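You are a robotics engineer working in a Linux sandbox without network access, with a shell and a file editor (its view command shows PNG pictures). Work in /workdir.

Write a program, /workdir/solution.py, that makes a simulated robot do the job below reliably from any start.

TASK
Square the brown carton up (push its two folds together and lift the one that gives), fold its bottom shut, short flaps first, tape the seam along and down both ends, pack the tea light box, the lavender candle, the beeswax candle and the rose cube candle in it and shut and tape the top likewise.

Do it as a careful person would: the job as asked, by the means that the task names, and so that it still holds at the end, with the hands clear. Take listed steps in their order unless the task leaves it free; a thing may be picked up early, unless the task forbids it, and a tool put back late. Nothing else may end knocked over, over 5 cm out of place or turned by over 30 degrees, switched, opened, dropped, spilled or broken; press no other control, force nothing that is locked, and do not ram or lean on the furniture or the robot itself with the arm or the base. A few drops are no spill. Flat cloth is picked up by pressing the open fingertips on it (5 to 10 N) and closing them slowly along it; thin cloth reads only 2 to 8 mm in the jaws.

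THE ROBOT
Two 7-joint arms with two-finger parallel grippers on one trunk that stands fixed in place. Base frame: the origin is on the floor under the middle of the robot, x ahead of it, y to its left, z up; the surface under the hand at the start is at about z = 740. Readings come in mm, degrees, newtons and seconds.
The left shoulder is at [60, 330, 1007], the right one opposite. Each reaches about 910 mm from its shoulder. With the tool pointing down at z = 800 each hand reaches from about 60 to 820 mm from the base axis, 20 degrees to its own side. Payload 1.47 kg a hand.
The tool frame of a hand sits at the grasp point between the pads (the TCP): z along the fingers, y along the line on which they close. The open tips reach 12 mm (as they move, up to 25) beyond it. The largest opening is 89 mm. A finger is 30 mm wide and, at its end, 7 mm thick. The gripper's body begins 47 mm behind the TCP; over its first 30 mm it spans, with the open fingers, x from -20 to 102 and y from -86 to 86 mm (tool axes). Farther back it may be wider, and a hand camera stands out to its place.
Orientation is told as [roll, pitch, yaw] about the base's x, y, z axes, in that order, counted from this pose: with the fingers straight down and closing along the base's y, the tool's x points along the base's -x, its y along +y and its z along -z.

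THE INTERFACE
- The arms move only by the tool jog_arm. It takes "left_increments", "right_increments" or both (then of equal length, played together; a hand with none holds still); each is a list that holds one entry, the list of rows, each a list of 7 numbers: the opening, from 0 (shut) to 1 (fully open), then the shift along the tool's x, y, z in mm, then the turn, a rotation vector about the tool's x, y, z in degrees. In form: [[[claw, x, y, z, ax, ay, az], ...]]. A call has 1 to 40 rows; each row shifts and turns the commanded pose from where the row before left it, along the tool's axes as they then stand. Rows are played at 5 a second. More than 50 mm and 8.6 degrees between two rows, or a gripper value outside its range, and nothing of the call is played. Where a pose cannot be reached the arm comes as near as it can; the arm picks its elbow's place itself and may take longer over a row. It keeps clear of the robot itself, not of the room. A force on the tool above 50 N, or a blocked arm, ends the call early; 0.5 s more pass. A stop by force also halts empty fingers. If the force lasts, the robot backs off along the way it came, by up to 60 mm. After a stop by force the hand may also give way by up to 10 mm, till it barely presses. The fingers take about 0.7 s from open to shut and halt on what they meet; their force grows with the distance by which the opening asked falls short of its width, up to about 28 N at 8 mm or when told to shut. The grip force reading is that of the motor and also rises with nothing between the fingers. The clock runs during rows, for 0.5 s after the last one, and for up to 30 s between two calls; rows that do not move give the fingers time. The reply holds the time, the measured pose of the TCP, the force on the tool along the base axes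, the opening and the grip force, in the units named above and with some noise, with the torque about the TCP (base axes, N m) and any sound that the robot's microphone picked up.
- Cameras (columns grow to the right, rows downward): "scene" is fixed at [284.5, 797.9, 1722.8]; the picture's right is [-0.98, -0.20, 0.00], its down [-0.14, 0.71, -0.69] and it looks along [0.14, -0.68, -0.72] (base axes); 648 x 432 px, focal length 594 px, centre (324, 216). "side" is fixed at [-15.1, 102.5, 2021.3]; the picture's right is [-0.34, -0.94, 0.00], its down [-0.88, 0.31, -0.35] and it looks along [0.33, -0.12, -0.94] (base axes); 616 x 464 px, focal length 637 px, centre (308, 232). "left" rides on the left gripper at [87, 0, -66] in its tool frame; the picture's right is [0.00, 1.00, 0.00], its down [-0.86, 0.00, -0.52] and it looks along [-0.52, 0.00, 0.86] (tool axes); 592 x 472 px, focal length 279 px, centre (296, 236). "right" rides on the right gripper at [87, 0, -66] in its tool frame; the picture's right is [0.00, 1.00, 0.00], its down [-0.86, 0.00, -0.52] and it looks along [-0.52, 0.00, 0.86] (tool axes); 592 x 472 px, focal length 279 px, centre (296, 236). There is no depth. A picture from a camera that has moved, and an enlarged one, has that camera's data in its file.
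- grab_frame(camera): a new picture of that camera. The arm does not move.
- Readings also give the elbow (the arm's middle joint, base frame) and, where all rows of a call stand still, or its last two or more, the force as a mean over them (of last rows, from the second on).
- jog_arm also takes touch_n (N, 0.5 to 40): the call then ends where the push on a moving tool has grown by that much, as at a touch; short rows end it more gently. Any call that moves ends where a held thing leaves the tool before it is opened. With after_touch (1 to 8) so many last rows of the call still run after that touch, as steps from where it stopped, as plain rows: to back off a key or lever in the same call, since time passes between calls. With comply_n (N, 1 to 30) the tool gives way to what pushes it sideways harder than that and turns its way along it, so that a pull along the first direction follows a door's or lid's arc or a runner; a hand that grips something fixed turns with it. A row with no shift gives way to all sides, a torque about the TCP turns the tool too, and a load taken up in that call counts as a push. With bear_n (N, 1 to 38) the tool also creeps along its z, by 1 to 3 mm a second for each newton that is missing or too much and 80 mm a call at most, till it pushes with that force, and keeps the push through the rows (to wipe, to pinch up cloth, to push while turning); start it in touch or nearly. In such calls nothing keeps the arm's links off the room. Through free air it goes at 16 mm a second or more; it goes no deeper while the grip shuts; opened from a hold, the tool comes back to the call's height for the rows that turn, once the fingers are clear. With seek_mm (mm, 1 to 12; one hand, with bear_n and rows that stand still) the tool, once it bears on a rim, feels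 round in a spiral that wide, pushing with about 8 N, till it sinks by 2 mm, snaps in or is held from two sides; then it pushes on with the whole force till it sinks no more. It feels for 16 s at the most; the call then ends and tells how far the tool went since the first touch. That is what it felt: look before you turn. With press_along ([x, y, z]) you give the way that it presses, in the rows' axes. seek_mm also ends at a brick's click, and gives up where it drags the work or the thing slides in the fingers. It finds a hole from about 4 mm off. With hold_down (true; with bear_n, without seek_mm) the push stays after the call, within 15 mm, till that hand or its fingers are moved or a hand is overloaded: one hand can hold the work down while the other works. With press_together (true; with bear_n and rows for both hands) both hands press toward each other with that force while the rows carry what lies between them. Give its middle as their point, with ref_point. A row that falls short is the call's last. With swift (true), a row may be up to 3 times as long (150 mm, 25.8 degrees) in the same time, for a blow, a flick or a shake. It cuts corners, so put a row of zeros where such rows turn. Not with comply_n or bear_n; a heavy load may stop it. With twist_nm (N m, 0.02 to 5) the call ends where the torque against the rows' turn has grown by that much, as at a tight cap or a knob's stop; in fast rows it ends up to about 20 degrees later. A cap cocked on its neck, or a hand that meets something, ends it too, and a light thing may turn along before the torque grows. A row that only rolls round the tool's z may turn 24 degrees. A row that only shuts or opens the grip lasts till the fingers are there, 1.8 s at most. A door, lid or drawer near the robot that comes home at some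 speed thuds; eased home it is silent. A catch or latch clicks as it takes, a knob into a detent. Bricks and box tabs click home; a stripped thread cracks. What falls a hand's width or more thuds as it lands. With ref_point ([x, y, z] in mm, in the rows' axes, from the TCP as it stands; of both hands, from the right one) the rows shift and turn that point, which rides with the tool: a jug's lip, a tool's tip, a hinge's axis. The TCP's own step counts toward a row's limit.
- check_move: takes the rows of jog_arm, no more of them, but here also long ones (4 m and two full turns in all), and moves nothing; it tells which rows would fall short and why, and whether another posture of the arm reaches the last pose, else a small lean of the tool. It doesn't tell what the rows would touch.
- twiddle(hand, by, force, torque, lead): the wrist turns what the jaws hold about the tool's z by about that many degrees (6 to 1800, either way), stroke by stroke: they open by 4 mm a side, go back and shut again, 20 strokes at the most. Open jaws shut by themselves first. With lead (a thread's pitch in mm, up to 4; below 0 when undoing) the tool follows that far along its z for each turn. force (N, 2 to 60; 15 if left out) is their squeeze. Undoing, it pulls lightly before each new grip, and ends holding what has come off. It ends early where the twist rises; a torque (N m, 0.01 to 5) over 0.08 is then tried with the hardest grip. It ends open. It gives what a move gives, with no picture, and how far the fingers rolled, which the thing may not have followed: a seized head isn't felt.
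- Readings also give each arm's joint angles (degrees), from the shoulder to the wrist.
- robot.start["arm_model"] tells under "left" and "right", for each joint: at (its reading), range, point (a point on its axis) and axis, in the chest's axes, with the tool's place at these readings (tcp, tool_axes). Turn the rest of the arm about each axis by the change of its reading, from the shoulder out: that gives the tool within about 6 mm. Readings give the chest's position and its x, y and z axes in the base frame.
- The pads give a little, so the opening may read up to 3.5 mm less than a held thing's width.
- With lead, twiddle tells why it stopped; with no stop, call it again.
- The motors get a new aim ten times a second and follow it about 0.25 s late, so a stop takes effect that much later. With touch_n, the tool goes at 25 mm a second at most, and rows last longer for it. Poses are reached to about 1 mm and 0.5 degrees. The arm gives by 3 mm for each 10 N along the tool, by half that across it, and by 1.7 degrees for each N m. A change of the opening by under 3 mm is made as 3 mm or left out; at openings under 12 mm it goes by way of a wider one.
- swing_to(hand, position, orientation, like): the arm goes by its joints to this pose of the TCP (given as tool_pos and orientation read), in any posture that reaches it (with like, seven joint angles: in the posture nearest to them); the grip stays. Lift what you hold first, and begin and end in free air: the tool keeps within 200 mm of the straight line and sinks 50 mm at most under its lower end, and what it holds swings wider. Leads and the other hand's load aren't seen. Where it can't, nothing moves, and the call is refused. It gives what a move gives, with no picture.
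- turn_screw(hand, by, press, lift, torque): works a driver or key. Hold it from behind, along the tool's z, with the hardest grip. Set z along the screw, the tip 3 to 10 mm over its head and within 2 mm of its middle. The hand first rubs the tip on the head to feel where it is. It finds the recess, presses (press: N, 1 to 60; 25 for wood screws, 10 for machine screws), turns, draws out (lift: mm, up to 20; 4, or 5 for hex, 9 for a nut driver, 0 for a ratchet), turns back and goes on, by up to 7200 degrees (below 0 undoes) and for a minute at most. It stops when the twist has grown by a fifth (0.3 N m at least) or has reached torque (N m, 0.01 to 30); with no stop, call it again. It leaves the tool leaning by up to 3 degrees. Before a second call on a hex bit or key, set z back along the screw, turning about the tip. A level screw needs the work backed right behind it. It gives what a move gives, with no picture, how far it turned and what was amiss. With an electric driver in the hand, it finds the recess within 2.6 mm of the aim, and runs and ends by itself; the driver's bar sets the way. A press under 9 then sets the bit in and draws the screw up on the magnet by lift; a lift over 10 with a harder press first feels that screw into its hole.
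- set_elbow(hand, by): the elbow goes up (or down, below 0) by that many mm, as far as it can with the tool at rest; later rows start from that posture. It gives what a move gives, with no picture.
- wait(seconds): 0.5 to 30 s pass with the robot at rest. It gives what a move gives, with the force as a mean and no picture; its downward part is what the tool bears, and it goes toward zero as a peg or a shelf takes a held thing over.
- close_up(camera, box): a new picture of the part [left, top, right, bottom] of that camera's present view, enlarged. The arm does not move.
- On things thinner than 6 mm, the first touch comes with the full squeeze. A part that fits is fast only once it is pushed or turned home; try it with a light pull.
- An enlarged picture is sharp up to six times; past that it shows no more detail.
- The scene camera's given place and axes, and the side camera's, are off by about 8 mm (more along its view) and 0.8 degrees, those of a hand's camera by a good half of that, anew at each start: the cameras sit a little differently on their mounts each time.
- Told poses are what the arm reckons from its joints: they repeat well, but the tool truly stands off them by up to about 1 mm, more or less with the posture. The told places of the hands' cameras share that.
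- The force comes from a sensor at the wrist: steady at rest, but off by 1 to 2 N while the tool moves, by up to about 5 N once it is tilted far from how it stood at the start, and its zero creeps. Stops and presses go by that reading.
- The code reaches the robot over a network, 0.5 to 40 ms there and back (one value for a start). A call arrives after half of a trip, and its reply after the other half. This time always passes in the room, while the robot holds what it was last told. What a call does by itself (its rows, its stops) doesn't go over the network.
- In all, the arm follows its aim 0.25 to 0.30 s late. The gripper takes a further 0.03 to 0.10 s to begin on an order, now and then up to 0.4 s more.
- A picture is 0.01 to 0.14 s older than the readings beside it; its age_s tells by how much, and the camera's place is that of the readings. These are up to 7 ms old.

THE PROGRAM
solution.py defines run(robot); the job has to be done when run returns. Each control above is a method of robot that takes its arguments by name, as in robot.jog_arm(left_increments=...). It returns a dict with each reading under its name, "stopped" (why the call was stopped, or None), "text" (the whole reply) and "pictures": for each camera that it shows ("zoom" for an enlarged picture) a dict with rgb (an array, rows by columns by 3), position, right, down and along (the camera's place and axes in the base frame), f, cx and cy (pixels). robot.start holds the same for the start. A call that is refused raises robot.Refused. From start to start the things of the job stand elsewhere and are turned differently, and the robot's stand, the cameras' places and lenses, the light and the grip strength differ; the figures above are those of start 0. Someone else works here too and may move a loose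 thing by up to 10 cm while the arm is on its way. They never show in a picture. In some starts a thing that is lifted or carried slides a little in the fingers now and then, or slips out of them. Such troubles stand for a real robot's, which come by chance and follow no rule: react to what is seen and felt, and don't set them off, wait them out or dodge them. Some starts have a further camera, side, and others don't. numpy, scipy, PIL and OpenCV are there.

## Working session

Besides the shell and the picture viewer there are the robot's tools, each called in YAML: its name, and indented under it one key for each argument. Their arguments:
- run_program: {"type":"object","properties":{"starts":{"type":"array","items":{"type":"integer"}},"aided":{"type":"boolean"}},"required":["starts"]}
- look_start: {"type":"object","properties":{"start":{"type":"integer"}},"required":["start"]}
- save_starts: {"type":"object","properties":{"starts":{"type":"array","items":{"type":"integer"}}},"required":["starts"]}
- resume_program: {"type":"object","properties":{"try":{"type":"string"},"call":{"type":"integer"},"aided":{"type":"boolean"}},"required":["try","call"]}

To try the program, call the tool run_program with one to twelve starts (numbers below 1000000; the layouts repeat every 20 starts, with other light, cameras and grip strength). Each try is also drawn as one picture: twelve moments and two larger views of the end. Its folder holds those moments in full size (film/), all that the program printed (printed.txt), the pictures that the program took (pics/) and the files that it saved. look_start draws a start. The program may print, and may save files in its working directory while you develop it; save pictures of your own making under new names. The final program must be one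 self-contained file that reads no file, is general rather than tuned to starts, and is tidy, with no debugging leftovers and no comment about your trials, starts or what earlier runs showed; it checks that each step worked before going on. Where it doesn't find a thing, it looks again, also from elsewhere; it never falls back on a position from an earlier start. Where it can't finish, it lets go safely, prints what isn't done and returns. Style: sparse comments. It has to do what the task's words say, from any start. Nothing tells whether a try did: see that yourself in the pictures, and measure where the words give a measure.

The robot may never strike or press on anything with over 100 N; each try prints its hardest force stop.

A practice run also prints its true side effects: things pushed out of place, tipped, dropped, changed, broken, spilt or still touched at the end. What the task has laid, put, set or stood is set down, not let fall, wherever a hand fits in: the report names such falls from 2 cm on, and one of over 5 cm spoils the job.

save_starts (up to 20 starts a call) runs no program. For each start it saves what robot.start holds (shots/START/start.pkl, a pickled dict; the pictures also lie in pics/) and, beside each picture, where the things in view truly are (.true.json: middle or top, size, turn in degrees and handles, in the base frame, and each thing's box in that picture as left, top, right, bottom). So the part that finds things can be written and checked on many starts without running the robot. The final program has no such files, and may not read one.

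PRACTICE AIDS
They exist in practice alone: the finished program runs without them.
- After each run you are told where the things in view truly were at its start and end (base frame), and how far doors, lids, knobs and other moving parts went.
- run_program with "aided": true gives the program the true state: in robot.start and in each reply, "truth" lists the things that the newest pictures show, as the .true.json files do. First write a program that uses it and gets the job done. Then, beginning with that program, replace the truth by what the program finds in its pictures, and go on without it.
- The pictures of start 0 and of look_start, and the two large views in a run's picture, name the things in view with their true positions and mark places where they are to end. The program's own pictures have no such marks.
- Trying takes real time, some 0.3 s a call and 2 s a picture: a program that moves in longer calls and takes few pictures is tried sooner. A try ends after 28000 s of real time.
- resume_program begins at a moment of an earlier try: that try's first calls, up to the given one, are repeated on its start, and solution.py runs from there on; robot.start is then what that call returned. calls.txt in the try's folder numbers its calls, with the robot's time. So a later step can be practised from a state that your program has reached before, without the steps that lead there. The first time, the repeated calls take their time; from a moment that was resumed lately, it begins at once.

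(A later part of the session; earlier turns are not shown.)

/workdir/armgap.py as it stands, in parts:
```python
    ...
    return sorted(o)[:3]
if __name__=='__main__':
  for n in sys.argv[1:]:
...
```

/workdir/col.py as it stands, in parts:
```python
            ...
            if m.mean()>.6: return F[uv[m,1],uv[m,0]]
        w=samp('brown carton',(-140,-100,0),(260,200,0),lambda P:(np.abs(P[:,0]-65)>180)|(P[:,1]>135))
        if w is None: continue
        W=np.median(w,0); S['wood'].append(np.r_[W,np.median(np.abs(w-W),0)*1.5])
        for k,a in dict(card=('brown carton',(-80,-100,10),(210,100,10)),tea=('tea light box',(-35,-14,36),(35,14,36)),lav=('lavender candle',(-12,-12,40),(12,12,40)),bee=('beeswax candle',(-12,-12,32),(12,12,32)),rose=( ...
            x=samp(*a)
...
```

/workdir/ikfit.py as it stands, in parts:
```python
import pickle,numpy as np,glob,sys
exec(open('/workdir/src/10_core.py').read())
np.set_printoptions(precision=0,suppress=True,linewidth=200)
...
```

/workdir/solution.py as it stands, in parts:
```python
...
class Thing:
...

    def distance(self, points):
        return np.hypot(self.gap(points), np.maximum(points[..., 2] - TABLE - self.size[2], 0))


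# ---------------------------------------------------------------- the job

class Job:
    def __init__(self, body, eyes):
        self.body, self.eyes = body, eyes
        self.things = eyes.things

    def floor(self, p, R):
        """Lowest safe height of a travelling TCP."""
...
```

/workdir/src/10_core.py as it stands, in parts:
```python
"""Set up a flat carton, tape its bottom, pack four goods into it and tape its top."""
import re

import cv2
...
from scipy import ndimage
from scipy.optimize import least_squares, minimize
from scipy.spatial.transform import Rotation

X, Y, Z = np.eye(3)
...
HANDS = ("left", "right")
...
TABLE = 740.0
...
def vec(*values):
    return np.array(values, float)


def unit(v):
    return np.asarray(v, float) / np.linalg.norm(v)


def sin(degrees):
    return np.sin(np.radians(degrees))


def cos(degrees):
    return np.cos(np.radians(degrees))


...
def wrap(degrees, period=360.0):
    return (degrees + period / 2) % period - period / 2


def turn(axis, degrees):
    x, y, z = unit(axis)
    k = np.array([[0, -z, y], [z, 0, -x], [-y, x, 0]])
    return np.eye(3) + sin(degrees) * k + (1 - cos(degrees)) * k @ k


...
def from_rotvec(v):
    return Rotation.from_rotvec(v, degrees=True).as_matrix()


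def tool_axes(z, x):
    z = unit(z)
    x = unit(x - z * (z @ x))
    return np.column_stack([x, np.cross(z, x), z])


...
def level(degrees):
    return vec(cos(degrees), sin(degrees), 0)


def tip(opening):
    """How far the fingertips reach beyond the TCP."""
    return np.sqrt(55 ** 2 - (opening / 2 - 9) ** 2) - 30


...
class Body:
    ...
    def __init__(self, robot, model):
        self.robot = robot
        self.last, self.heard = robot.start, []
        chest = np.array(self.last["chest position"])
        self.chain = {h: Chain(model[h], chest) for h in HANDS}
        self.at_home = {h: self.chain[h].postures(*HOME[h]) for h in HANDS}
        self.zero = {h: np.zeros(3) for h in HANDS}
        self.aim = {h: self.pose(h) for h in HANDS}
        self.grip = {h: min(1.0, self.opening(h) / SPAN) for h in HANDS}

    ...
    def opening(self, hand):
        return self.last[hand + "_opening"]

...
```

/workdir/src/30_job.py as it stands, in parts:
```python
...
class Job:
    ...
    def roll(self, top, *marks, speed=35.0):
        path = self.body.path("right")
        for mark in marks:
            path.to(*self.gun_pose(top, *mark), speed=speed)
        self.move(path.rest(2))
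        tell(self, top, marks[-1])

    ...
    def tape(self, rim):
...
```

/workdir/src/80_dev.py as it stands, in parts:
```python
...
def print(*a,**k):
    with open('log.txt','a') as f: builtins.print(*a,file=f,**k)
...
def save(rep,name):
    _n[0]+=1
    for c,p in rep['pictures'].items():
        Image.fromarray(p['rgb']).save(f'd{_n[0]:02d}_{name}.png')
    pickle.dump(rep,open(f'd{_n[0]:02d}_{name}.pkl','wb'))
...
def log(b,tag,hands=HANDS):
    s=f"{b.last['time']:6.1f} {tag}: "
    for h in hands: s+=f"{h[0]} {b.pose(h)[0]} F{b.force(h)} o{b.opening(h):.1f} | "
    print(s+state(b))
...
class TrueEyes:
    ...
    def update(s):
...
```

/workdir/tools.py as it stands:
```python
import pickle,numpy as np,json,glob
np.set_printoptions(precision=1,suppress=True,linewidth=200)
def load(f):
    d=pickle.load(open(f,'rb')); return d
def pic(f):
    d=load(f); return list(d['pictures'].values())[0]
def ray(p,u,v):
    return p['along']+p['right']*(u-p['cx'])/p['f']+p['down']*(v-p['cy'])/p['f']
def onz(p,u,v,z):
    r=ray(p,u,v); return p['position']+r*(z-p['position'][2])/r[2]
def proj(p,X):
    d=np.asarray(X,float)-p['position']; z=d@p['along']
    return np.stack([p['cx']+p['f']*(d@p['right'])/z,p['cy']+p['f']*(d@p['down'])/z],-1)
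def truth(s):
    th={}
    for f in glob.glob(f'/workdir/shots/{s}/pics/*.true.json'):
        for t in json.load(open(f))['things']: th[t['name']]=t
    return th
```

View /workdir/v/m.png

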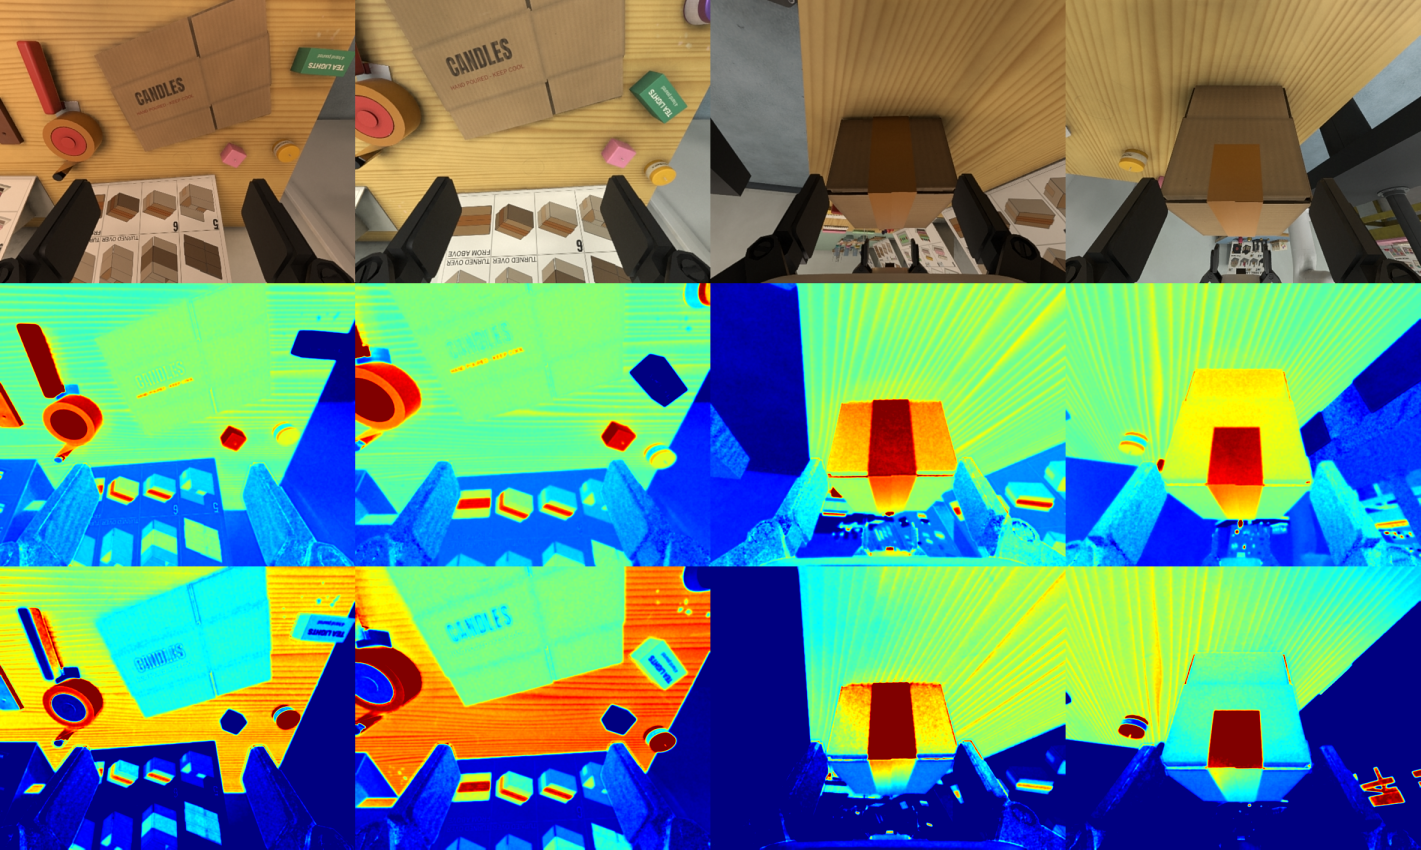

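```bash
cd /workdir && cp -r src src_v1 && cat > src/20_things.py <<'E'


# ---------------------------------------------------------------- things

CARD, LONG, SHORT, DEEP, FLAP = 3.5, 95.0, 65.0, 50.75, 65.3
GOODS = {"tea": (82, 42, 36), "rose": (44, 44, 36), "lavender": (58, 58, 40), "beeswax": (50, 50, 35)}
PERIOD = {"carton": 180, "gun": 360, "tea": 180, "rose": 90, "lavender": 0, "beeswax": 0}
SLOTS = {"tea": (-66, 8, 26), "rose": (67, -22, -26), "lavender": (0, 31, 0), "beeswax": (0, -31, 0)}
GUN_LEVEL, HUB, ROLLER = 29.0, vec(130, 29, 0), vec(235, -30, 0)
GUN_GRIP = vec(48, 0, 0), tool_axes(vec(sin(30), 0, -cos(30)), X)
GUN_BALLS = np.array([(-45, 0, 0, 22), (130, 29, 0, 62), (225, -20, 0, 38)], float)


def hand_balls(p, R, opening):
    """Middles and radii of balls that fill the hand."""
    y, end = opening / 2, tip(opening)
    finger = np.array([(8, y + 3, end - 6, 7), (-8, y + 3, end - 6, 7), (0, y + 6, end - 28, 15),
                       (0, y + 19, end - 58, 15), (0, 41 + 0.7 * y, end - 77, 15), (3, 24, -76, 30), (0, 14, -125, 39)])
    balls = np.vstack([finger, finger * vec(1, -1, 1, 1), (-33, 0, -104, 27), (91, 0, -84, 21), (60, 0, -115, 15),
                       (0, 0, -190, 45), (0, 0, -260, 55)])
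    return p + balls[:, :3] @ R.T, balls[:, 3]


class Solid:
    """A cuboid or, if round, a cylinder about its third axis."""

    def __init__(self, middle, size, axes=np.eye(3), round=False):
        self.middle, self.half, self.axes, self.round = vec(*middle), vec(*size) / 2, axes, round
        ring = [level(a) for a in range(0, 360, 15)] if round else [(1, 1, 0), (-1, 1, 0), (-1, -1, 0), (1, -1, 0)]
        low, high = (self.middle + (ring + side * Z) * self.half @ axes.T for side in (-1, 1))
        self.corners = np.vstack([low, high])
        self.edges = [*zip(low, np.roll(low, 1, 0)), *zip(high, np.roll(high, 1, 0)), *([] if round else zip(low, high))]

    def distance(self, points, level=False):
        local = np.abs((points - self.middle) @ self.axes)
        if self.round:
            local[..., 0], local[..., 1] = np.hypot(local[..., 0], local[..., 1]), 0
        return np.linalg.norm(np.maximum(local - self.half, 0)[..., :2 if level else 3], axis=-1)

    def blocks(self, eye, points):
        faces = np.array([level(a) for a in range(0, 360, 15 if self.round else 90)] + [Z, -Z])
        normals = faces / (self.half - 0.6) @ self.axes.T
        near, far = normals @ (eye - self.middle) - 1, (points - self.middle) @ normals.T - 1
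        crossing = near / (near - far + 1e-9)
        return np.where(near > far, crossing, 0).max(1) < np.where(near <= far, crossing, 1).min(1)

    def scatter(self, count, margin):
        points = np.random.default_rng(1).uniform(-1, 1, (count, 3))
        points = points[np.hypot(*points.T[:2]) < (1 if self.round else 2)]
        return self.middle + points * (self.half + margin) @ self.axes.T


class Thing:
    """Something on the table, made of solids in its own axes u, v, z."""

    def __init__(self, name, p, yaw):
        self.name = name
        self.place(p, yaw)

    def place(self, p, yaw):
        self.p, self.yaw, self.axes = vec(p[0], p[1], TABLE), float(yaw), turn(Z, yaw)
        self.u, self.v = self.axes.T[:2]
        return self

    def but(self, **changes):
        other = copy.deepcopy(self)
        vars(other).update(changes)
        return other.place(other.p, other.yaw)

    def solids(self):
        if self.name == "gun":
            middle = Z * GUN_LEVEL
            return [Solid(middle + X * 7, (130, 22, 30)), Solid(middle + HUB, (108, 108, 48), round=True),
                    Solid(middle + HUB, (74, 74, 52), round=True), Solid(middle + ROLLER, (24, 24, 50), round=True)]
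        size = GOODS[self.name]
        return [Solid(Z * size[2] / 2, size, round=not PERIOD[self.name])]

    def bulk(self):
        neck = Solid((170, -14, GUN_LEVEL), (150, 40, 54), turn(Z, -12))
        return self.solids() + [neck] * (self.name == "gun")

    def at(self, u, v, z=0.0):
        return self.p + self.u * u + self.v * v + Z * z

    def local(self, points):
        return (points - self.p) @ self.axes

    def distance(self, points, level=False):
        return np.min([solid.distance(self.local(points), level) for solid in self.bulk()], 0)


class Carton(Thing):
    """Pitch 0: it lies with its bottom toward -v. Flap angles count inward, in the order of the walls."""

    def __init__(self, p, yaw):
        super().__init__("carton", p, yaw)
        self.shear, self.pitch = 2.0, 0.0
        self.flaps = {"bottom": [0.0] * 4, "top": [0.0] * 4}

    def solids(self):
        """The walls (long, short, long, short), then the bottom flaps, then the top flaps."""
        slant = X * cos(self.shear) + Z * sin(self.shear)
        walls = [(-slant * SHORT, X), (X * LONG, slant), (slant * SHORT, -X), (-X * LONG, -slant)]
        panels = []
        for end, angles in ((0, [0] * 4), (-1, self.flaps["bottom"]), (1, self.flaps["top"])):
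            for (middle, along), angle, short in zip(walls, angles, (0, 1, 0, 1)):
                out, width, deep = np.cross(Y, along), 2 * (SHORT if short else LONG), DEEP - 4.2 * short
                up = Y * (end or 1) * cos(angle) - out * sin(angle)
                middle = middle + out * CARD / 2 + Y * end * deep + up * abs(end) * FLAP / 2
                size = (width - 8 * short, FLAP, CARD) if end else (width, 2 * deep, CARD)
                panels.append((middle, size, np.column_stack([along, up, np.cross(along, up)])))
        pitch = turn(X, self.pitch)
        sunk = min(pitch[2] @ middle - np.abs(pitch[2] @ axes) @ size / 2 for middle, size, axes in panels)
        return [Solid(pitch @ middle - Z * sunk, size, pitch @ axes) for middle, size, axes in panels]

    def bulk(self):
        corners = np.vstack([solid.corners for solid in self.solids()])
        return [Solid((corners.max(0) + corners.min(0)) / 2, np.ptp(corners, axis=0))]
E
cat > src/25_eyes.py <<'E'


# ---------------------------------------------------------------- seeing

# Redness, yellowness and lightness from log RGB. Light thrown back by the wood leaves the first unchanged.
TONES = np.array([(1, -1.35, 0.35), (0, 1, -1), (0.3, 0.5, 0.2)], np.float32).T
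# Ranges of redness and yellowness, counted from the table's.
COLOURS = {"wood": (-0.04, 0.036, -0.14, 0.3), "carton": (0.038, 0.2, -0.36, 1.2), "tape": (0.04, 0.4, 0.25, 1.5),
           "gun": (0.12, 1.4, -0.55, 1.5), "hub": (0.55, 1.5, -0.75, 0.1), "tea": (-1.2, -0.2, -0.6, 0.3),
           "rose": (0.3, 0.72, -0.85, -0.25), "lavender": (0.25, 0.9, -1.6, -0.85), "beeswax": (-0.3, 0.0, 0.27, 1.3)}
CELL = 5.0
GRID = np.stack(np.meshgrid(np.arange(100, 1050, CELL), np.arange(-750, 550, CELL), TABLE, indexing="ij"), -1)[:, :, 0]


def blur(image, sigma):
    return cv2.GaussianBlur(image.astype(np.float32), (0, 0), sigma)


class View:
    """A picture from a hand's camera."""

    def __init__(self, hand, picture, balls):
        self.hand, self.f = hand, picture["f"]
        self.centre = vec(picture["cx"], picture["cy"]) - 0.5
        self.told = np.array(picture["position"]), np.column_stack([picture[k] for k in ("right", "down", "along")])
        self.tone = np.log(blur(picture["rgb"], 0.8) + 4) @ TONES
        self.correct(np.zeros(6), np.zeros(2))
        rows, columns = self.tone.shape[:2]
        rays = self.rays(np.stack(np.meshgrid(np.arange(2, columns, 4), np.arange(2, rows, 4)), -1))
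        offsets, radii = balls[0] - self.eye, balls[1] + 6
        far = np.linalg.norm(offsets, axis=1) > radii + 12
        hidden = (rays @ offsets[far].T > np.sqrt((offsets[far] ** 2).sum(1) - radii[far] ** 2)).any(2)
        self.clear = cv2.resize(1 - hidden.astype(np.float32), (columns, rows))
        gx, gy = (cv2.Sobel(self.tone * np.float32([4, 1.5, 1]), -1, *d, scale=1 / 8) for d in ((1, 0), (0, 1)))
        xx, xy, yy = ((a * b).sum(2) for a, b in ((gx, gx), (gx, gy), (gy, gy)))
        self.edges = np.dstack([xx - yy, 2 * xy]) * (self.clear / (xx + yy + 0.06 ** 2) ** 0.8)[..., None]

    def correct(self, mount, wood):
        p, axes = self.told
        self.eye, self.axes, self.wood = p + axes @ mount[:3], axes @ from_rotvec(mount[3:]), wood

    def rays(self, pixels):
        rays = (pixels - self.centre) / self.f @ self.axes.T[:2] + self.axes[:, 2]
        return rays / np.linalg.norm(rays, axis=-1, keepdims=True)

    def project(self, points):
        local = (points - self.eye) @ self.axes
        return self.centre + self.f * local[..., :2] / np.maximum(local[..., 2:], 1)

    def sample(self, image, points):
        return cv2.remap(image, self.project(points).astype(np.float32), None, cv2.INTER_LINEAR)

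    def shows(self, colour):
        """+1 where the picture has this colour, -1 where it has another, 0 where a hand is in the way."""
        red, yellow = np.moveaxis(blur(self.tone[..., :2], 1.0) - self.wood, 2, 0)
        a, b, c, d = COLOURS[colour]
        return np.where((a < red) & (red < b) & (c < yellow) & (yellow < d), self.clear, -self.clear)


def camera_mount(views):
    """How a camera truly sits on its hand, from the features that its pictures share."""
    plane = np.stack(np.meshgrid(np.arange(150, 850, 1.0), np.arange(-600, 350, 1.0), TABLE + 5), -1)[:, :, 0]
    finder, features, pairs = cv2.SIFT_create(1500, contrastThreshold=0.01), [], []
    for view in views:
        light = view.sample(view.tone[..., 2].copy(), plane)
        valid = cv2.erode((view.sample(view.clear, plane) > 0.99).astype(np.uint8), np.ones((15, 15)))
        keys, codes = finder.detectAndCompute(np.clip(128 + 150 * (light - blur(light, 12)), 0, 255).astype(np.uint8), valid)
        if len(keys) > 10:
            features.append((view, plane[0, 0] + np.array([(*key.pt, 0) for key in keys]), codes))
    for (a, places_a, codes_a), (b, places_b, codes_b) in itertools.combinations(features, 2):
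        unlike = cdist(codes_a, codes_b) + 1e3 * (cdist(places_a, places_b) > 45)
        best, two = unlike.argmin(1), np.partition(unlike, 1, axis=1)
        good = (two[:, 0] < 0.7 * two[:, 1]) & (two[:, 0] < 250)
        pairs.append((a, a.project(places_a[good]), b, b.project(places_b[best[good]])))

    def misses(mount):
        gaps = [mount / np.repeat([9, 0.9], 3)]
        for view in views:
            view.correct(mount, view.wood)
        for a, pixels_a, b, pixels_b in pairs:
            across = np.cross(a.rays(pixels_a), b.rays(pixels_b))
            gaps.append(across @ (a.eye - b.eye) / np.linalg.norm(across, axis=1))
        return np.concatenate(gaps)

    mount = np.zeros(6)
    for scale in (4, 0.7):
        mount = least_squares(misses, mount, loss="cauchy", f_scale=scale, x_scale=np.repeat([5, 1], 3)).x
    note(None, f"mount {mount} {[len(p[1]) for p in pairs]} {np.median(np.abs(misses(mount))):.2f}", False)
    return mount


def patch_clues(thing, views):
    """Per view: points in and around the thing's outline, their weights and the picture to weigh."""
    solids, clues = thing.solids(), []
    inner, outer = (np.vstack([solid.scatter(count // len(solids), margin) for solid in solids])
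                    for count, margin in ((160, 0), (500, 16)))
    for view in views:
        eye = thing.local(view.eye)
        beside = outer[~np.any([solid.blocks(eye, eye + 3 * (outer - eye)) for solid in solids], 0)]
        weights = np.r_[np.full(len(inner), 0.5 / len(inner)), np.full(len(beside), -0.5 / max(len(beside), 1))]
        clues.append((view, np.vstack([inner, beside]), weights, blur(view.shows(thing.name), 2)))
    return clues


def edge_clues(thing, views, sigma, only=slice(None)):
    """Per view: points on the thing's visible edges, their directions and the picture's edges."""
    solids, points, ways, clues = thing.solids(), [], [], []
    for a, b in (edge for solid in solids[only] for edge in solid.edges):
        count = int(np.linalg.norm(b - a) / 6)
        points += [a + (b - a) * (k + 0.5) / count for k in range(count)]
        ways += [unit(b - a)] * count
    points, ways = np.array(points), np.array(ways)
    for view in views:
        eye = thing.local(view.eye)
        seen = ~np.any([solid.blocks(eye, points) for solid in solids], 0)
        here, ahead = (view.project(thing.p + q[seen] @ thing.axes.T) for q in (points, points + ways))
        dx, dy = (ahead - here).T
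        weights = np.c_[dy * dy - dx * dx, -2 * dx * dy] / (dx * dx + dy * dy + 1e-3)[:, None]
        if seen.any():
            clues.append((view, points[seen], weights, blur(view.edges, sigma)))
    return clues


def search(thing, clues, reach, step, sweep, angle):
    """Move the thing to where the clues agree best; returns how well they do."""
    shifts = np.arange(-reach, reach + step / 2, step)
    shifts = np.stack(np.meshgrid(shifts, shifts, 0), -1).reshape(-1, 1, 3) + thing.p
    yaws = thing.yaw + (np.arange(-sweep, sweep + angle / 2, angle) if PERIOD[thing.name] else np.zeros(1))
    scores = np.zeros((len(yaws), len(shifts)))
    for view, points, weights, image in clues:
        for k, yaw in enumerate(yaws):
            scores[k] += view.sample(image, shifts + points @ turn(Z, yaw).T).reshape(len(shifts), -1) @ weights.ravel()
    k, i = np.unravel_index(scores.argmax(), scores.shape)
    thing.place(shifts[i, 0], yaws[k])
    return scores.max()


def likeness(thing, views):
    """From 0 to 1: how far the thing's colour fills its outline and ends there."""
    hits, seen = np.zeros(2), np.full(2, 0.02)
    for view, points, weights, image in patch_clues(thing, views):
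        points = (thing.p + points @ thing.axes.T)[None]
        sides = np.array([weights > 0, weights < 0]) * weights
        hits += sides @ view.sample(image, points)[0]
        seen += np.abs(sides) @ view.sample(view.clear, points)[0]
    return np.mean(hits / seen)


def fit(thing, views, reach, sweep):
    """Fit the thing's pose to the pictures, first by colour, then by edges; returns its likeness."""
    if reach > 20:
        search(thing, patch_clues(thing, views), reach, 8, min(sweep, PERIOD[thing.name] / 2), 6)
    search(thing, patch_clues(thing, views), 12, 3, 6, 2)
    search(thing, edge_clues(thing, views, 1.5), 6, 1.5, 8 if thing.name in GOODS else 3, 1)
    search(thing, edge_clues(thing, views, 0.6), 1.6, 0.4, 1, 0.25)
    return likeness(thing, views)


def plan_view(views, colour, height):
    """For each cell of the table: how many views show this colour there, and how many show the cell."""
    cells = GRID + Z * height
    seen = sum(view.sample(view.clear, cells) for view in views)
    return (sum(view.sample(view.shows(colour), cells) for view in views) + seen) / 2, seen


def discover(thing, views):
    """Search the whole table for a thing; returns its likeness at the best place."""
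    core = max(thing.bulk(), key=lambda solid: solid.half.prod())
    votes, seen = plan_view(views, "hub" if thing.name == "gun" else thing.name, core.middle[2] + 0.8 * core.half[2])
    heat = blur(votes / (seen + 0.5), 0.6 * core.half[:2].min() / CELL)
    peaks = np.argwhere((heat == ndimage.maximum_filter(heat, 15)) & (heat > max(0.15, 0.5 * heat.max())))
    found = [(0.0, thing.p, thing.yaw)]
    for peak in sorted(map(tuple, peaks), key=lambda peak: -heat[peak])[:4]:
        near = best_views(views, GRID[peak])
        starts = [thing.but(p=GRID[peak] - turn(Z, yaw) @ core.middle, yaw=yaw)
                  for yaw in np.arange(-165, -164 + PERIOD[thing.name], 30)]
        best = max(starts, key=lambda start: search(start, patch_clues(start, near), 24, 8, 12, 6))
        found.append((fit(best, near, 24, 12), best.p, best.yaw))
    score, p, yaw = max(found, key=lambda entry: entry[0])
    thing.place(p, yaw)
    return score


def best_views(views, p):
    around = p + np.array([[level(a) * r for a in range(0, 360, 45) for r in (15, 50)]])
    return sorted(views, key=lambda view: -view.sample(view.clear, around).mean() ** 2 / np.linalg.norm(view.eye - p))[:4]


def wood_tone(views):
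    """The commonest warm tone in these pictures."""
    tones = np.vstack([view.tone[::3, ::3, :2][view.clear[::3, ::3] > 0.9] for view in views])
    counts, reds, yellows = np.histogram2d(*tones.T, bins=(60, 40), range=((-0.3, 0.3), (0.25, 1.05)))
    counts = blur(counts, 1.2)
    peaks = np.argwhere((counts == ndimage.maximum_filter(counts, 7)) & (counts > 0.2 * counts.max()))
    i, k = peaks[peaks[:, 1].argmax()]
    return np.median(tones[(np.abs(tones - (reds[i], yellows[k])) < (0.04, 0.1)).all(1)], 0)
E
python3 - <<'E'
s=open('/workdir/src/10_core.py').read()
s=s.replace('import re\n','import copy\nimport itertools\nimport re\n').replace('from scipy.optimize import least_squares, minimize\n','from scipy.optimize import least_squares\nfrom scipy.spatial.distance import cdist\n')
open('/workdir/src/10_core.py','w').write(s)
E
cat > vis.py <<'E'
import glob,pickle,sys,time
from PIL import Image
exec(''.join(open(f).read() for f in sorted(glob.glob('/workdir/src/[12]*.py'))))
np.set_printoptions(precision=1,suppress=True,linewidth=200)
def note(b,t,f=0): print(t)
NAMES={'tea':'tea light box','lavender':'lavender candle','beeswax':'beeswax candle','rose':'rose cube candle','gun':'red tape gun','carton':'brown carton'}
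def true(T,n):
    t=T[NAMES[n]]; x=Thing(n,t['centre'],t['yaw'])
    if n=='gun': x.place(x.at(-93.3,-16.8),x.yaw)
    if n=='carton': x=Carton(x.at(65,0),x.yaw)
    return x
def draw(view,things,size=None,scale=3):
    im=cv2.resize(view.rgb,None,fx=scale,fy=scale,interpolation=cv2.INTER_CUBIC); A=[]
    for t in things:
        for _,P,_,_ in edge_clues(t,[view],1):
            uv=(view.project(t.p+P@t.axes.T)+.5)*scale; A.append(uv)
            for q in uv: cv2.circle(im,(int(q[0]),int(q[1])),max(1,scale//3),(0,255,255),-1)
    if size:
        A=np.vstack(A); c=(A.max(0)+A.min(0))/2; r=int(np.ptp(A,axis=0).max()*1.25)
        im=cv2.resize(cv2.getRectSubPix(im,(r,r),(float(c[0]),float(c[1]))),(size,size),interpolation=cv2.INTER_AREA)
    return im
def sheet(ims,cols):
    ims=ims+[ims[0]*0]*(-len(ims)%cols)
    Image.fromarray(np.vstack([np.hstack(ims[i:i+cols]) for i in range(0,len(ims),cols)])).save('/workdir/v/m.png')
if __name__=='__main__':
  for f in sorted(glob.glob('runs/049*/survey.pkl')):
    pics,T,Q=pickle.load(open(f,'rb')); t0=time.time()
    V=[]
    for h,p,pose,o in pics: V.append(View(h,p,hand_balls(*pose,o))); V[-1].rgb=p['rgb']
    for h in HANDS:
        vs=[v for v in V if v.hand==h]; m=camera_mount(vs); w=wood_tone(vs)
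        for v in vs: v.correct(m,w)
    print('t',time.time()-t0); ims=[]
    for n in NAMES:
        x=Carton((0,0),0) if n=='carton' else Thing(n,(0,0),0); t0=time.time()
        s=discover(x,V); t=true(T,n); o=''
        for h in HANDS:
            y=x.but(); fit(y,[v for v in V if v.hand==h],0,0); o+=f' {h[0]}{(y.p-t.p)[:2]}'
        print(n,f'{s:.2f}',(x.p-t.p)[:2],round(wrap(x.yaw-t.yaw,PERIOD[n] or 1e-3),1),o,f'{time.time()-t0:.1f}s')
        ims+=[draw(v,[x],330,4) for v in best_views(V,x.p)[:2]]
  sheet(ims,4)
E
python3 vis.py
```

```text
mount [-0.5  5.9 -5.3  0.1  0.1  0.1] [67, 114, 113, 144, 122, 161, 114, 97, 82, 221] 1.05
mount [ 1.6 -2.  -0.3 -0.4 -0.2  0.5] [65, 40, 95, 138, 112, 147, 144, 90, 138, 213] 0.75
t 3.533813238143921
tea 0.86 [1.  0.5] -0.2  l[1.  0.5] r[-0.9  2.4] 0.8s
lavender 0.74 [-1.4  0.7] 0.0  l[0.2 0.7] r[-0.2  5.1] 0.4s
beeswax 0.78 [ 1.4 -0.1] -0.0  l[ 1.4 -0.1] r[-0.8 -0.1] 0.4s
rose 0.87 [ 0.1 -0.4] 0.5  l[ 0.1 -0.4] r[-1.4  0.7] 0.7s
gun 0.69 [-0.1  0.5] -0.2  l[-4.5  2.4] r[-0.1  0.5] 1.8s
carton 0.78 [1.  2.2] 0.2  l[1.4 1.9] r[0.2 2.2] 1.4s
mount [ 5.2 -3.5  6.5  0.3 -0.1  0. ] [53, 76, 141, 230, 68, 120, 68, 98, 61, 214] 1.27
mount [-4.   1.2  2.7  0.3  0.5  0. ] [162, 124, 188, 235, 128, 164, 185, 97, 127, 267] 0.38
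t 3.6708390712738037
tea 0.84 [-0.5  0.4] -0.2  l[-0.1  0.4] r[0.3 0.8] 0.9s
lavender 0.70 [0.5 0.2] -0.0  l[0.5 0.6] r[0.1 4.6] 0.4s
beeswax 0.67 [-1.1  0.7] 0.0  l[-1.1  0.7] r[0.4 2.1] 0.4s
rose 0.87 [-0.1  0.2] 0.5  l[-0.8  0.5] r[-0.5 -0.2] 0.7s
gun 0.64 [-0.8 -0.3] -0.8  l[-2.2 -2.9] r[-0.8 -0.3] 1.8s
carton 0.79 [1.2 0. ] 0.2  l[1.2 1.1] r[1.2 0.4] 1.5s
```

View /workdir/v/m.png

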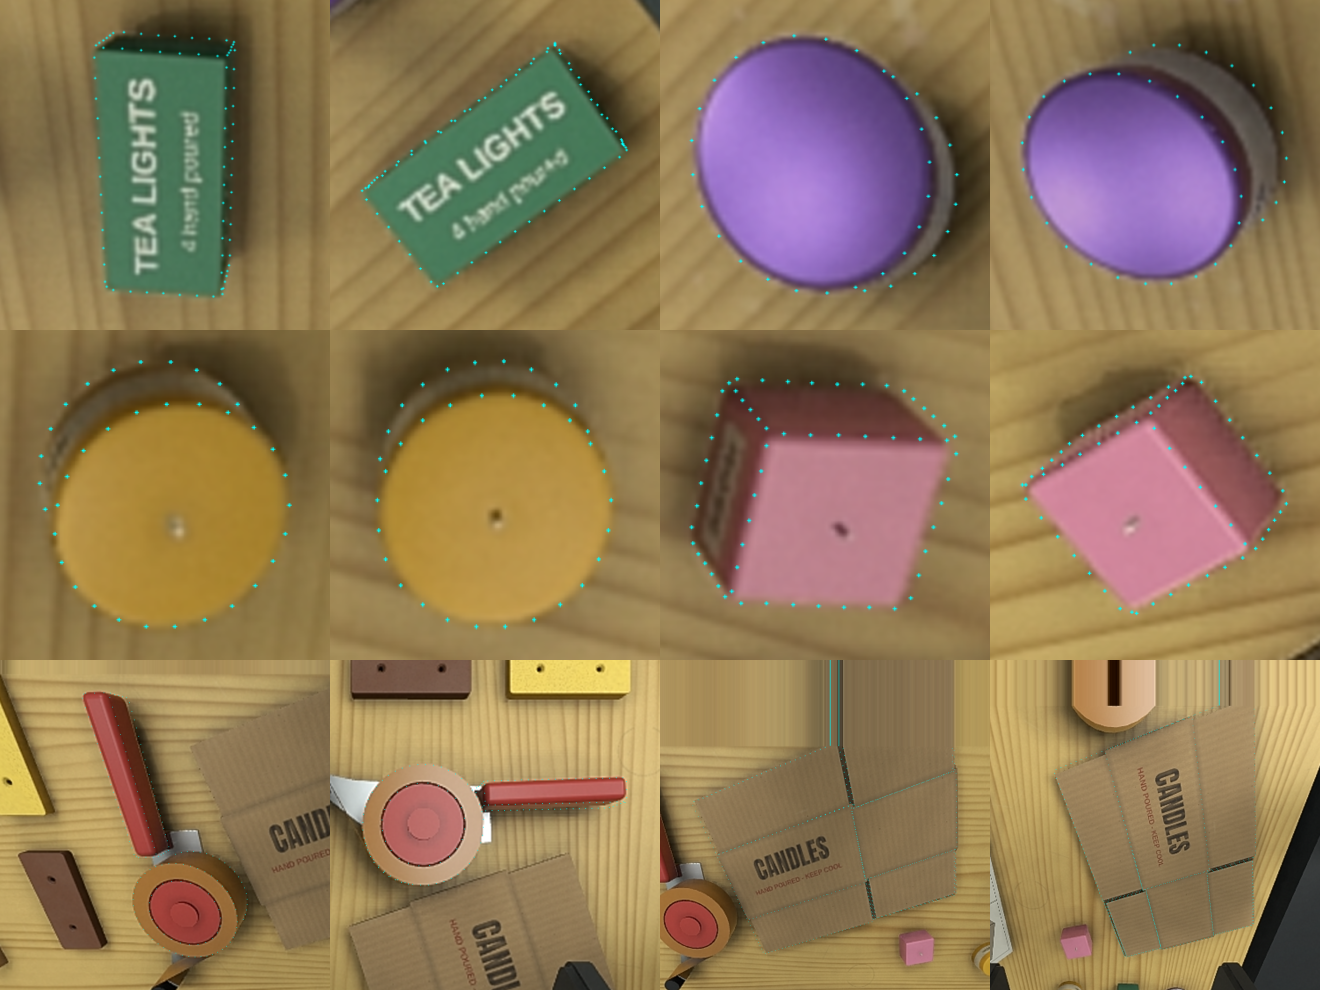

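```bash
cd /workdir && cat > dims.py <<'E'
from vis import *
D=[]
for f in sorted(glob.glob('runs/049*/survey.pkl')):
    pics,T,Q=pickle.load(open(f,'rb')); V=[]
    for h,p,pose,o in pics: V.append(View(h,p,hand_balls(*pose,o))); V[-1].rgb=p['rgb']
    for h in HANDS:
        vs=[v for v in V if v.hand==h]; m=camera_mount(vs); w=wood_tone(vs)
        for v in vs: v.correct(m,w)
    D.append((V,T))
def ev(n,mk,*a):
    tot=0
    for V,T in D:
        t=true(T,n); vs=best_views(V,t.p); t.solids=lambda:mk(*a)
        c=edge_clues(t,vs,0.6); tot+=search(t,c,2,.5,1,.5)/sum(len(x[1]) for x in c)
    return tot
def scan(n,mk,*R):
    o=sorted([(round(ev(n,mk,*a),2),a) for a in itertools.product(*R)])[::-1]; print(n,o[:4])
cub=lambda w,h:[Solid(Z*h/2,(w,w,h))]; cyl=lambda w,h:[Solid(Z*h/2,(w,w,h),round=True)]
scan('rose',cub,range(41,46),range(28,39,1)); scan('beeswax',cyl,range(47,52),range(27,37)); scan('lavender',cyl,range(54,60),range(36,44))
scan('gun',lambda x,l,w,h:[Solid((x,0,29),(l,w,h))],(5,7,9),(126,130,134),(20,22,24),(26,30,34,38))
scan('gun',lambda w,h:[Solid(HUB+Z*29,(w,w,h),round=True)],range(104,113),range(44,58,2))
scan('gun',lambda w,h:[Solid(HUB+Z*h,(w,w,1.3),round=True)],range(70,80),range(50,60,1))
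E
python3 dims.py | sed 's/np.float64//g'
```

```text
mount [-0.5  5.9 -5.3  0.1  0.1  0.1] [67, 114, 113, 144, 122, 161, 114, 97, 82, 221] 1.05
mount [ 1.6 -2.  -0.3 -0.4 -0.2  0.5] [65, 40, 95, 138, 112, 147, 144, 90, 138, 213] 0.75
mount [ 5.2 -3.5  6.5  0.3 -0.1  0. ] [53, 76, 141, 230, 68, 120, 68, 98, 61, 214] 1.27
mount [-4.   1.2  2.7  0.3  0.5  0. ] [162, 124, 188, 235, 128, 164, 185, 97, 127, 267] 0.38
rose [((1.11), (43, 34)), ((1.1), (43, 35)), ((1.1), (43, 33)), ((1.09), (44, 34))]
beeswax [((0.83), (51, 30)), ((0.82), (51, 32)), ((0.82), (51, 31)), ((0.82), (51, 29))]
lavender [((1.23), (58, 37)), ((1.23), (57, 38)), ((1.22), (58, 38)), ((1.22), (58, 36))]
gun [((1.34), (7, 126, 20, 26)), ((1.34), (5, 126, 20, 26)), ((1.33), (9, 126, 20, 26)), ((1.3), (7, 130, 20, 26))]
gun [((0.8), (108, 48)), ((0.79), (109, 48)), ((0.79), (109, 46)), ((0.79), (108, 50))]
gun [((1.49), (75, 53)), ((1.48), (75, 52)), ((1.48), (74, 53)), ((1.47), (75, 54))]
```

```bash
cd /workdir && grep gripped runs/045*/log.txt | cut -c1-40; python3 - <<'E'
from tools import *
P=np.array([[load(f'shots/{s}/start.pkl')[h+k] for h in('left','right') for k in ('_tool_pos','_orientation')] for s in range(40)])
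print(P.min(0),P.max(0))
E
python3 - <<'E'
s=open('/workdir/src/20_things.py').read()
s=s.replace('"rose": (44, 44, 36), "lavender": (58, 58, 40), "beeswax": (50, 50, 35)','"rose": (43, 43, 34), "lavender": (57, 57, 38), "beeswax": (50, 50, 31)')
s=s.replace('(130, 22, 30)','(128, 20, 26)').replace('(74, 74, 52)','(75, 75, 49)')
s=s.replace('''        self.name = name
''','''        self.name, self.period = name, PERIOD[name]
''')
s=s.replace('''    def distance(self, points, level=False):
        return np.min([solid.distance(self.local(points), level) for solid in self.bulk()], 0)
''','''    def distance(self, points):
        return np.min([solid.distance(self.local(points)) for solid in self.bulk()], 0)

    def gap(self, points):
        """Level distance of points from the footprint."""
        return np.min([solid.distance(self.local(points), 2) for solid in self.bulk()], 0)

    def outline(self):
        points = [np.linspace(a, b, int(np.linalg.norm(b - a) / 20) + 1, endpoint=False)
                  for solid in self.bulk() for a, b in solid.edges[:len(solid.corners) // 2]]
        return self.p + np.vstack(points) @ self.axes.T
''')
s=s.replace('''    def distance(self, points, level=False):
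        local''','''    def distance(self, points, dimensions=3):
        local''').replace('[..., :2 if level else 3]','[..., :dimensions]')
a=s.index('class Carton')
s=s[:a]+'''class Carton(Thing):
    """At pitch 0 it lies with its bottom toward -v. Flap angles count inward, long and short flaps in turn."""

    def __init__(self, p, yaw):
        super().__init__("carton", p, yaw)
        self.shear, self.pitch, self.bottom, self.top = 2.0, 0, (0, 0, 0, 0), (0, 0, 0, 0)

    def solids(self):
        return carton_panels(self.shear, self.pitch, self.bottom, self.top)[:-1]

    def bulk(self):
        return carton_panels(self.shear, self.pitch, self.bottom, self.top)[-1:]

    def distance(self, points):
        return np.min([solid.distance(self.local(points)) for solid in self.solids()], 0)

    def waist(self):
        return self.solids()[1].middle[2]

    def rim(self):
        return self.waist() + DEEP

    def height(self):
        return 2 * self.bulk()[0].half[2]

    def upper_end(self):
        return "bottom" if self.pitch == -90 else "top"


@functools.lru_cache(256)
def carton_panels(shear, pitch, bottom, top):
    """Four walls, four bottom flaps, four top flaps and the cuboid round them all."""
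    slant, pitch, panels = X * cos(shear) + Z * sin(shear), turn(X, pitch), []
    walls = [(-slant * SHORT, X), (X * LONG, slant), (slant * SHORT, -X), (-X * LONG, -slant)]
    for end, angles in ((0, (0, 0, 0, 0)), (-1, bottom), (1, top)):
        for (middle, along), angle, short in zip(walls, angles, (0, 1, 0, 1)):
            out, width, deep = np.cross(Y, along), 2 * (SHORT if short else LONG), DEEP - 4.2 * short
            up = Y * (end or 1) * cos(angle) - out * sin(angle)
            middle = middle + out * CARD / 2 + Y * end * deep + up * abs(end) * FLAP / 2
            size = (width - 8 * short, FLAP, CARD) if end else (width, 2 * deep, CARD)
            panels.append((pitch @ middle, size, pitch @ np.column_stack([along, up, np.cross(along, up)])))
    low, high = (np.array([middle + side * np.abs(axes) @ size / 2 for middle, size, axes in panels]) for side in (-1, 1))
    low, high = low.min(0), high.max(0)
    panels.append(((low + high) / 2, high - low, np.eye(3)))
    return [Solid(middle - Z * low[2], size, axes) for middle, size, axes in panels]


class Held(Thing):
    """A thing between the fingers, as if one pad were the table: it can slide and turn only in that plane."""

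    def __init__(self, thing, p, R):
        super().__init__(thing.name, (0, 0), 0)
        self.period, self.parts = 360, thing.solids()
        self.origin, self.turned = (thing.p - p) @ R @ PAD, (R @ PAD).T @ thing.axes

    def solids(self):
        return [Solid(self.origin + self.turned @ s.middle, 2 * s.half, self.turned @ s.axes, s.round) for s in self.parts]

    def hand_pose(self, p, axes):
        """The pose of the hand that gives the thing this pose."""
        pad = axes @ (self.axes @ self.turned).T
        return p - pad @ (self.p - Z * TABLE + self.axes @ self.origin), pad @ PAD.T
'''
s=s.replace('''GUN_LEVEL, HUB, ROLLER = 29.0, vec(130, 29, 0), vec(235, -30, 0)
GUN_GRIP = vec(48, 0, 0),''','''PAD = np.column_stack([Z, X, Y])
HUB, ROLLER = vec(130, 29, 29), vec(235, -30, 29)
GUN_GRIP = vec(48, 0, 29),''').replace('[(-45, 0, 0, 22), (130, 29, 0, 62), (225, -20, 0, 38)]','[(-45, 0, 29, 22), (130, 29, 29, 62), (225, -20, 29, 38)]')
s=s.replace('''            middle = Z * GUN_LEVEL
            return [Solid(middle + X * 7, (128, 20, 26)), Solid(middle + HUB, (108, 108, 48), round=True),
                    Solid(middle + HUB, (75, 75, 49), round=True), Solid(middle + ROLLER, (24, 24, 50), round=True)]''','''            return [Solid((7, 0, 29), (128, 20, 26)), Solid(HUB, (108, 108, 48), round=True),
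                    Solid(HUB, (75, 75, 49), round=True), Solid(ROLLER, (24, 24, 50), round=True)]''').replace('GUN_LEVEL','29')
s=s.replace('copy.deepcopy','copy.copy')
open('/workdir/src/20_things.py','w').write(s)

s=open('/workdir/src/25_eyes.py').read()
s=s.replace('PERIOD[thing.name]','thing.period')
s=s.replace('''        self.correct(np.zeros(6), np.zeros(2))
''','''        self.zoom = 1.0
        self.correct(np.zeros(6), np.zeros(2))
''').replace('blur(view.shows(thing.name), 2)','blur(view.shows(thing.name), 2 * view.zoom)').replace('blur(view.edges, sigma)','blur(view.edges, sigma * view.zoom)')
s+='''

def agreement(thing, clues):
    """How strong the pictures' edges are, on average, along the thing's."""
    total = sum((view.sample(image, (thing.p + points @ thing.axes.T)[None])[0] * weights).sum()
                for view, points, weights, image in clues)
    return total / (10 + sum(len(clue[1]) for clue in clues))


def measure_shear(box, views):
    tries = [box.but(shear=shear) for shear in box.shear + np.arange(-24, 25, 3.0) if shear > 0]
    best = max(tries, key=lambda other: search(other, edge_clues(other, views, 1.5), 10, 2, 1, 1))
    box.place(best.p, best.yaw).shear = best.shear


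def measure_flaps(box, views, which, low, high):
    """Find the angles of these upper flaps; returns them."""
    end = box.upper_end()
    for k in which:
        panel = k + (4 if end == "bottom" else 8)
        angles = getattr(box, end)
        tries = [box.but(**{end: (*angles[:k], angle, *angles[k + 1:])}) for angle in range(low, high, 2)]
        best = max(tries, key=lambda other: agreement(other, edge_clues(other, views, 1.0, slice(panel, panel + 1))))
        setattr(box, end, getattr(best, end))
    return [getattr(box, end)[k] for k in which]


def bare_seam(box, views):
    """How many millimetres of the upper seam and of its two ends show no tape."""
    top, across = box.rim() + CARD / 2, (-42, -13, 13, 42)
    places = [(u, top) for u in range(-90, 91, 6)] + [(u, top - d) for u in (-LONG - CARD, LONG + CARD) for d in range(10, 41, 6)]
    points = np.array([[box.at(u, v, z) for v in across] for u, z in places])
    contrast = np.zeros(len(points))
    for view in views:
        tones = view.sample(view.tone, points)[..., 1]
        eye, middles = box.local(view.eye), box.local(points[:, 1])
        seen = ~np.any([solid.blocks(eye, middles) for solid in box.solids()], 0) & (view.sample(view.clear, points).min(1) > 0.5)
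        contrast = np.maximum(contrast, seen * (tones[:, 1:3].min(1) - tones[:, ::3].mean(1)))
    note(None, f"seam {(contrast * 100).astype(int)}", False)
    return 6 * int((contrast < 0.12).sum())


class Table:
    """Distances, for each cell, to the table's edge, to other people's things and to the tall ones among them."""

    def __init__(self, views, things):
        votes, seen = plan_view(views, "wood", 0)
        free = ndimage.binary_opening((votes > 0.9) & (votes > 0.3 * seen), np.ones((3, 3)))
        free |= np.min([thing.gap(GRID) for thing in things], 0) < 20
        labels = ndimage.label(free)[0]
        cells = np.argwhere(labels == np.bincount(labels[free]).argmax())[:, ::-1].astype(np.int32)
        top = cv2.fillConvexPoly(np.zeros(free.shape, np.uint8), cv2.convexHull(cells), 1) > 0
        clutter = ndimage.binary_opening(top & ~free & (seen > 0.9), np.ones((4, 4)))
        tall = np.maximum.accumulate(ndimage.binary_opening(clutter, np.ones((15, 15))) & (GRID[..., 0] > 500), 0)
        self.maps = {"edge": self.distances(~top), "clutter": self.distances(clutter), "tall": self.distances(tall)}

    @staticmethod
    def distances(mask):
        mask[-1] = True
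        return CELL * (ndimage.distance_transform_edt(~mask) - ndimage.distance_transform_edt(mask))

    def gap(self, kind, points):
        cells = np.clip(np.rint((points - GRID[0, 0])[..., :2] / CELL).astype(int), 0, np.array(GRID.shape[:2]) - 1)
        return self.maps[kind][cells[..., 0], cells[..., 1]]

    def height(self, points, radii):
        """How high balls may meet other people's things; a tall one is a board that leans back."""
        return np.clip(2.2 * (radii - self.gap("tall", points)), 60, 275)


class Eyes:
    def __init__(self, body):
        self.body = body
        self.mount = {hand: np.zeros(6) for hand in HANDS}
        self.wood = {hand: np.zeros(2) for hand in HANDS}

    def view(self, hand):
        body = self.body
        picture = body.robot.grab_frame(camera=hand)["pictures"][hand]
        balls = zip(*[hand_balls(*body.pose(h), body.opening(h)) for h in HANDS])
        view = View(hand, picture, [np.concatenate(part) for part in balls])
        view.correct(self.mount[hand], self.wood[hand])
        return view

    def calibrate(self, views):
        for hand in HANDS:
            own = [view for view in views if view.hand == hand]
            self.mount[hand], self.wood[hand] = camera_mount(own), wood_tone(own)
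            for view in own:
                view.correct(self.mount[hand], self.wood[hand])

    def in_hand(self, hand, held):
        """See how a held thing sits in the fingers; returns its likeness."""
        view, (p, R) = self.view(hand), self.body.pose(hand)
        view.eye, view.axes, view.zoom = (view.eye - p) @ R @ PAD + Z * TABLE, (R @ PAD).T @ view.axes, 2.0
        fit(held, [view], 32, 18)
        return fit(held, [view], 0, 0)
'''
open('/workdir/src/25_eyes.py','w').write(s)
E
cat > tv.py <<'E'
from vis import *
ims=[]
for f in sorted(glob.glob('runs/0[34]*/d0?_hub_right.pkl')):
    r=pickle.load(open(f,'rb')); pic=r['pictures']['right']
    C=np.column_stack([pic[k] for k in('right','down','along')]); R=C@np.array([[0,1,0],[-cos(31.1),0,-sin(31.1)],[-sin(31.1),0,cos(31.1)]]); p=pic['position']-R@vec(87,0,-66)
    class B:
        pose=lambda s,h:(p,R); opening=lambda s,h:22
        class robot: grab_frame=lambda camera:r
    e=Eyes(B()); e.wood['right']=vec(0,.52); g=Thing('gun',(0,0),0); H=Held(g,g.p+GUN_GRIP[0],GUN_GRIP[1])
    vs=[]; v0=e.view; e.view=lambda h:(vs.append(v0(h)),vs[-1])[1]; t0=time.time()
    s=e.in_hand('right',H); vs[0].rgb=pic['rgb']
    hp,hR=H.hand_pose(g.p,g.axes); T={t['name']:t for t in r.get('truth',[])}.get('red tape gun')
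    W=lambda q:p+R@hR.T@(g.p+q-hp)
    print(f[5:8],f'{s:.2f}',H.p[:2],H.yaw,T and ((R@GUN_GRIP[1].T).T@(W(vec(93.3,16.8,29))-T['centre']),(R@GUN_GRIP[1].T).T@(W(vec(0,0,29))-T['handles'][0])),f'{time.time()-t0:.1f}')
    ims.append(cv2.resize(draw(vs[0],[H],None,1),None,fx=.7,fy=.7))
sheet(ims[:6],3)
E
python3 tv.py
```

```text
  498 gripped tea 41.6 8.1: lF[ 0.4 -0.5
  525 gripped rose 44.0 18.9: lF[ 0.  -0
  555 gripped lavender 57.2 18.6: lF[0.2
  586 gripped beeswax 49.2 17.9: lF[ 0. 
[[ 290.3   20.3  971.8]
 [  -0.2   -0.2   -0.1]
 [ 363.6 -467.   979.7]
 [  -0.1   -0.1   -0.2]] [[ 575.9  657.6 1081.4]
 [   0.1    0.1    0.2]
 [ 585.5  -36.7 1082.4]
 [   0.2    0.1    0.3]]Traceback (most recent call last):
  File "/workdir/tv.py", line 1, in <module>
    from vis import *
  File "/workdir/vis.py", line 3, in <module>
    exec(''.join(open(f).read() for f in sorted(glob.glob('/workdir/src/[12]*.py'))))
    ~~~~^^^^^^^^^^^^^^^^^^^^^^^^^^^^^^^^^^^^^^^^^^^^^^^^^^^^^^^^^^^^^^^^^^^^^^^^^^^^^
  File "<string>", line 470, in <module>
NameError: name 'functools' is not defined. Did you forget to import 'functools'?
```

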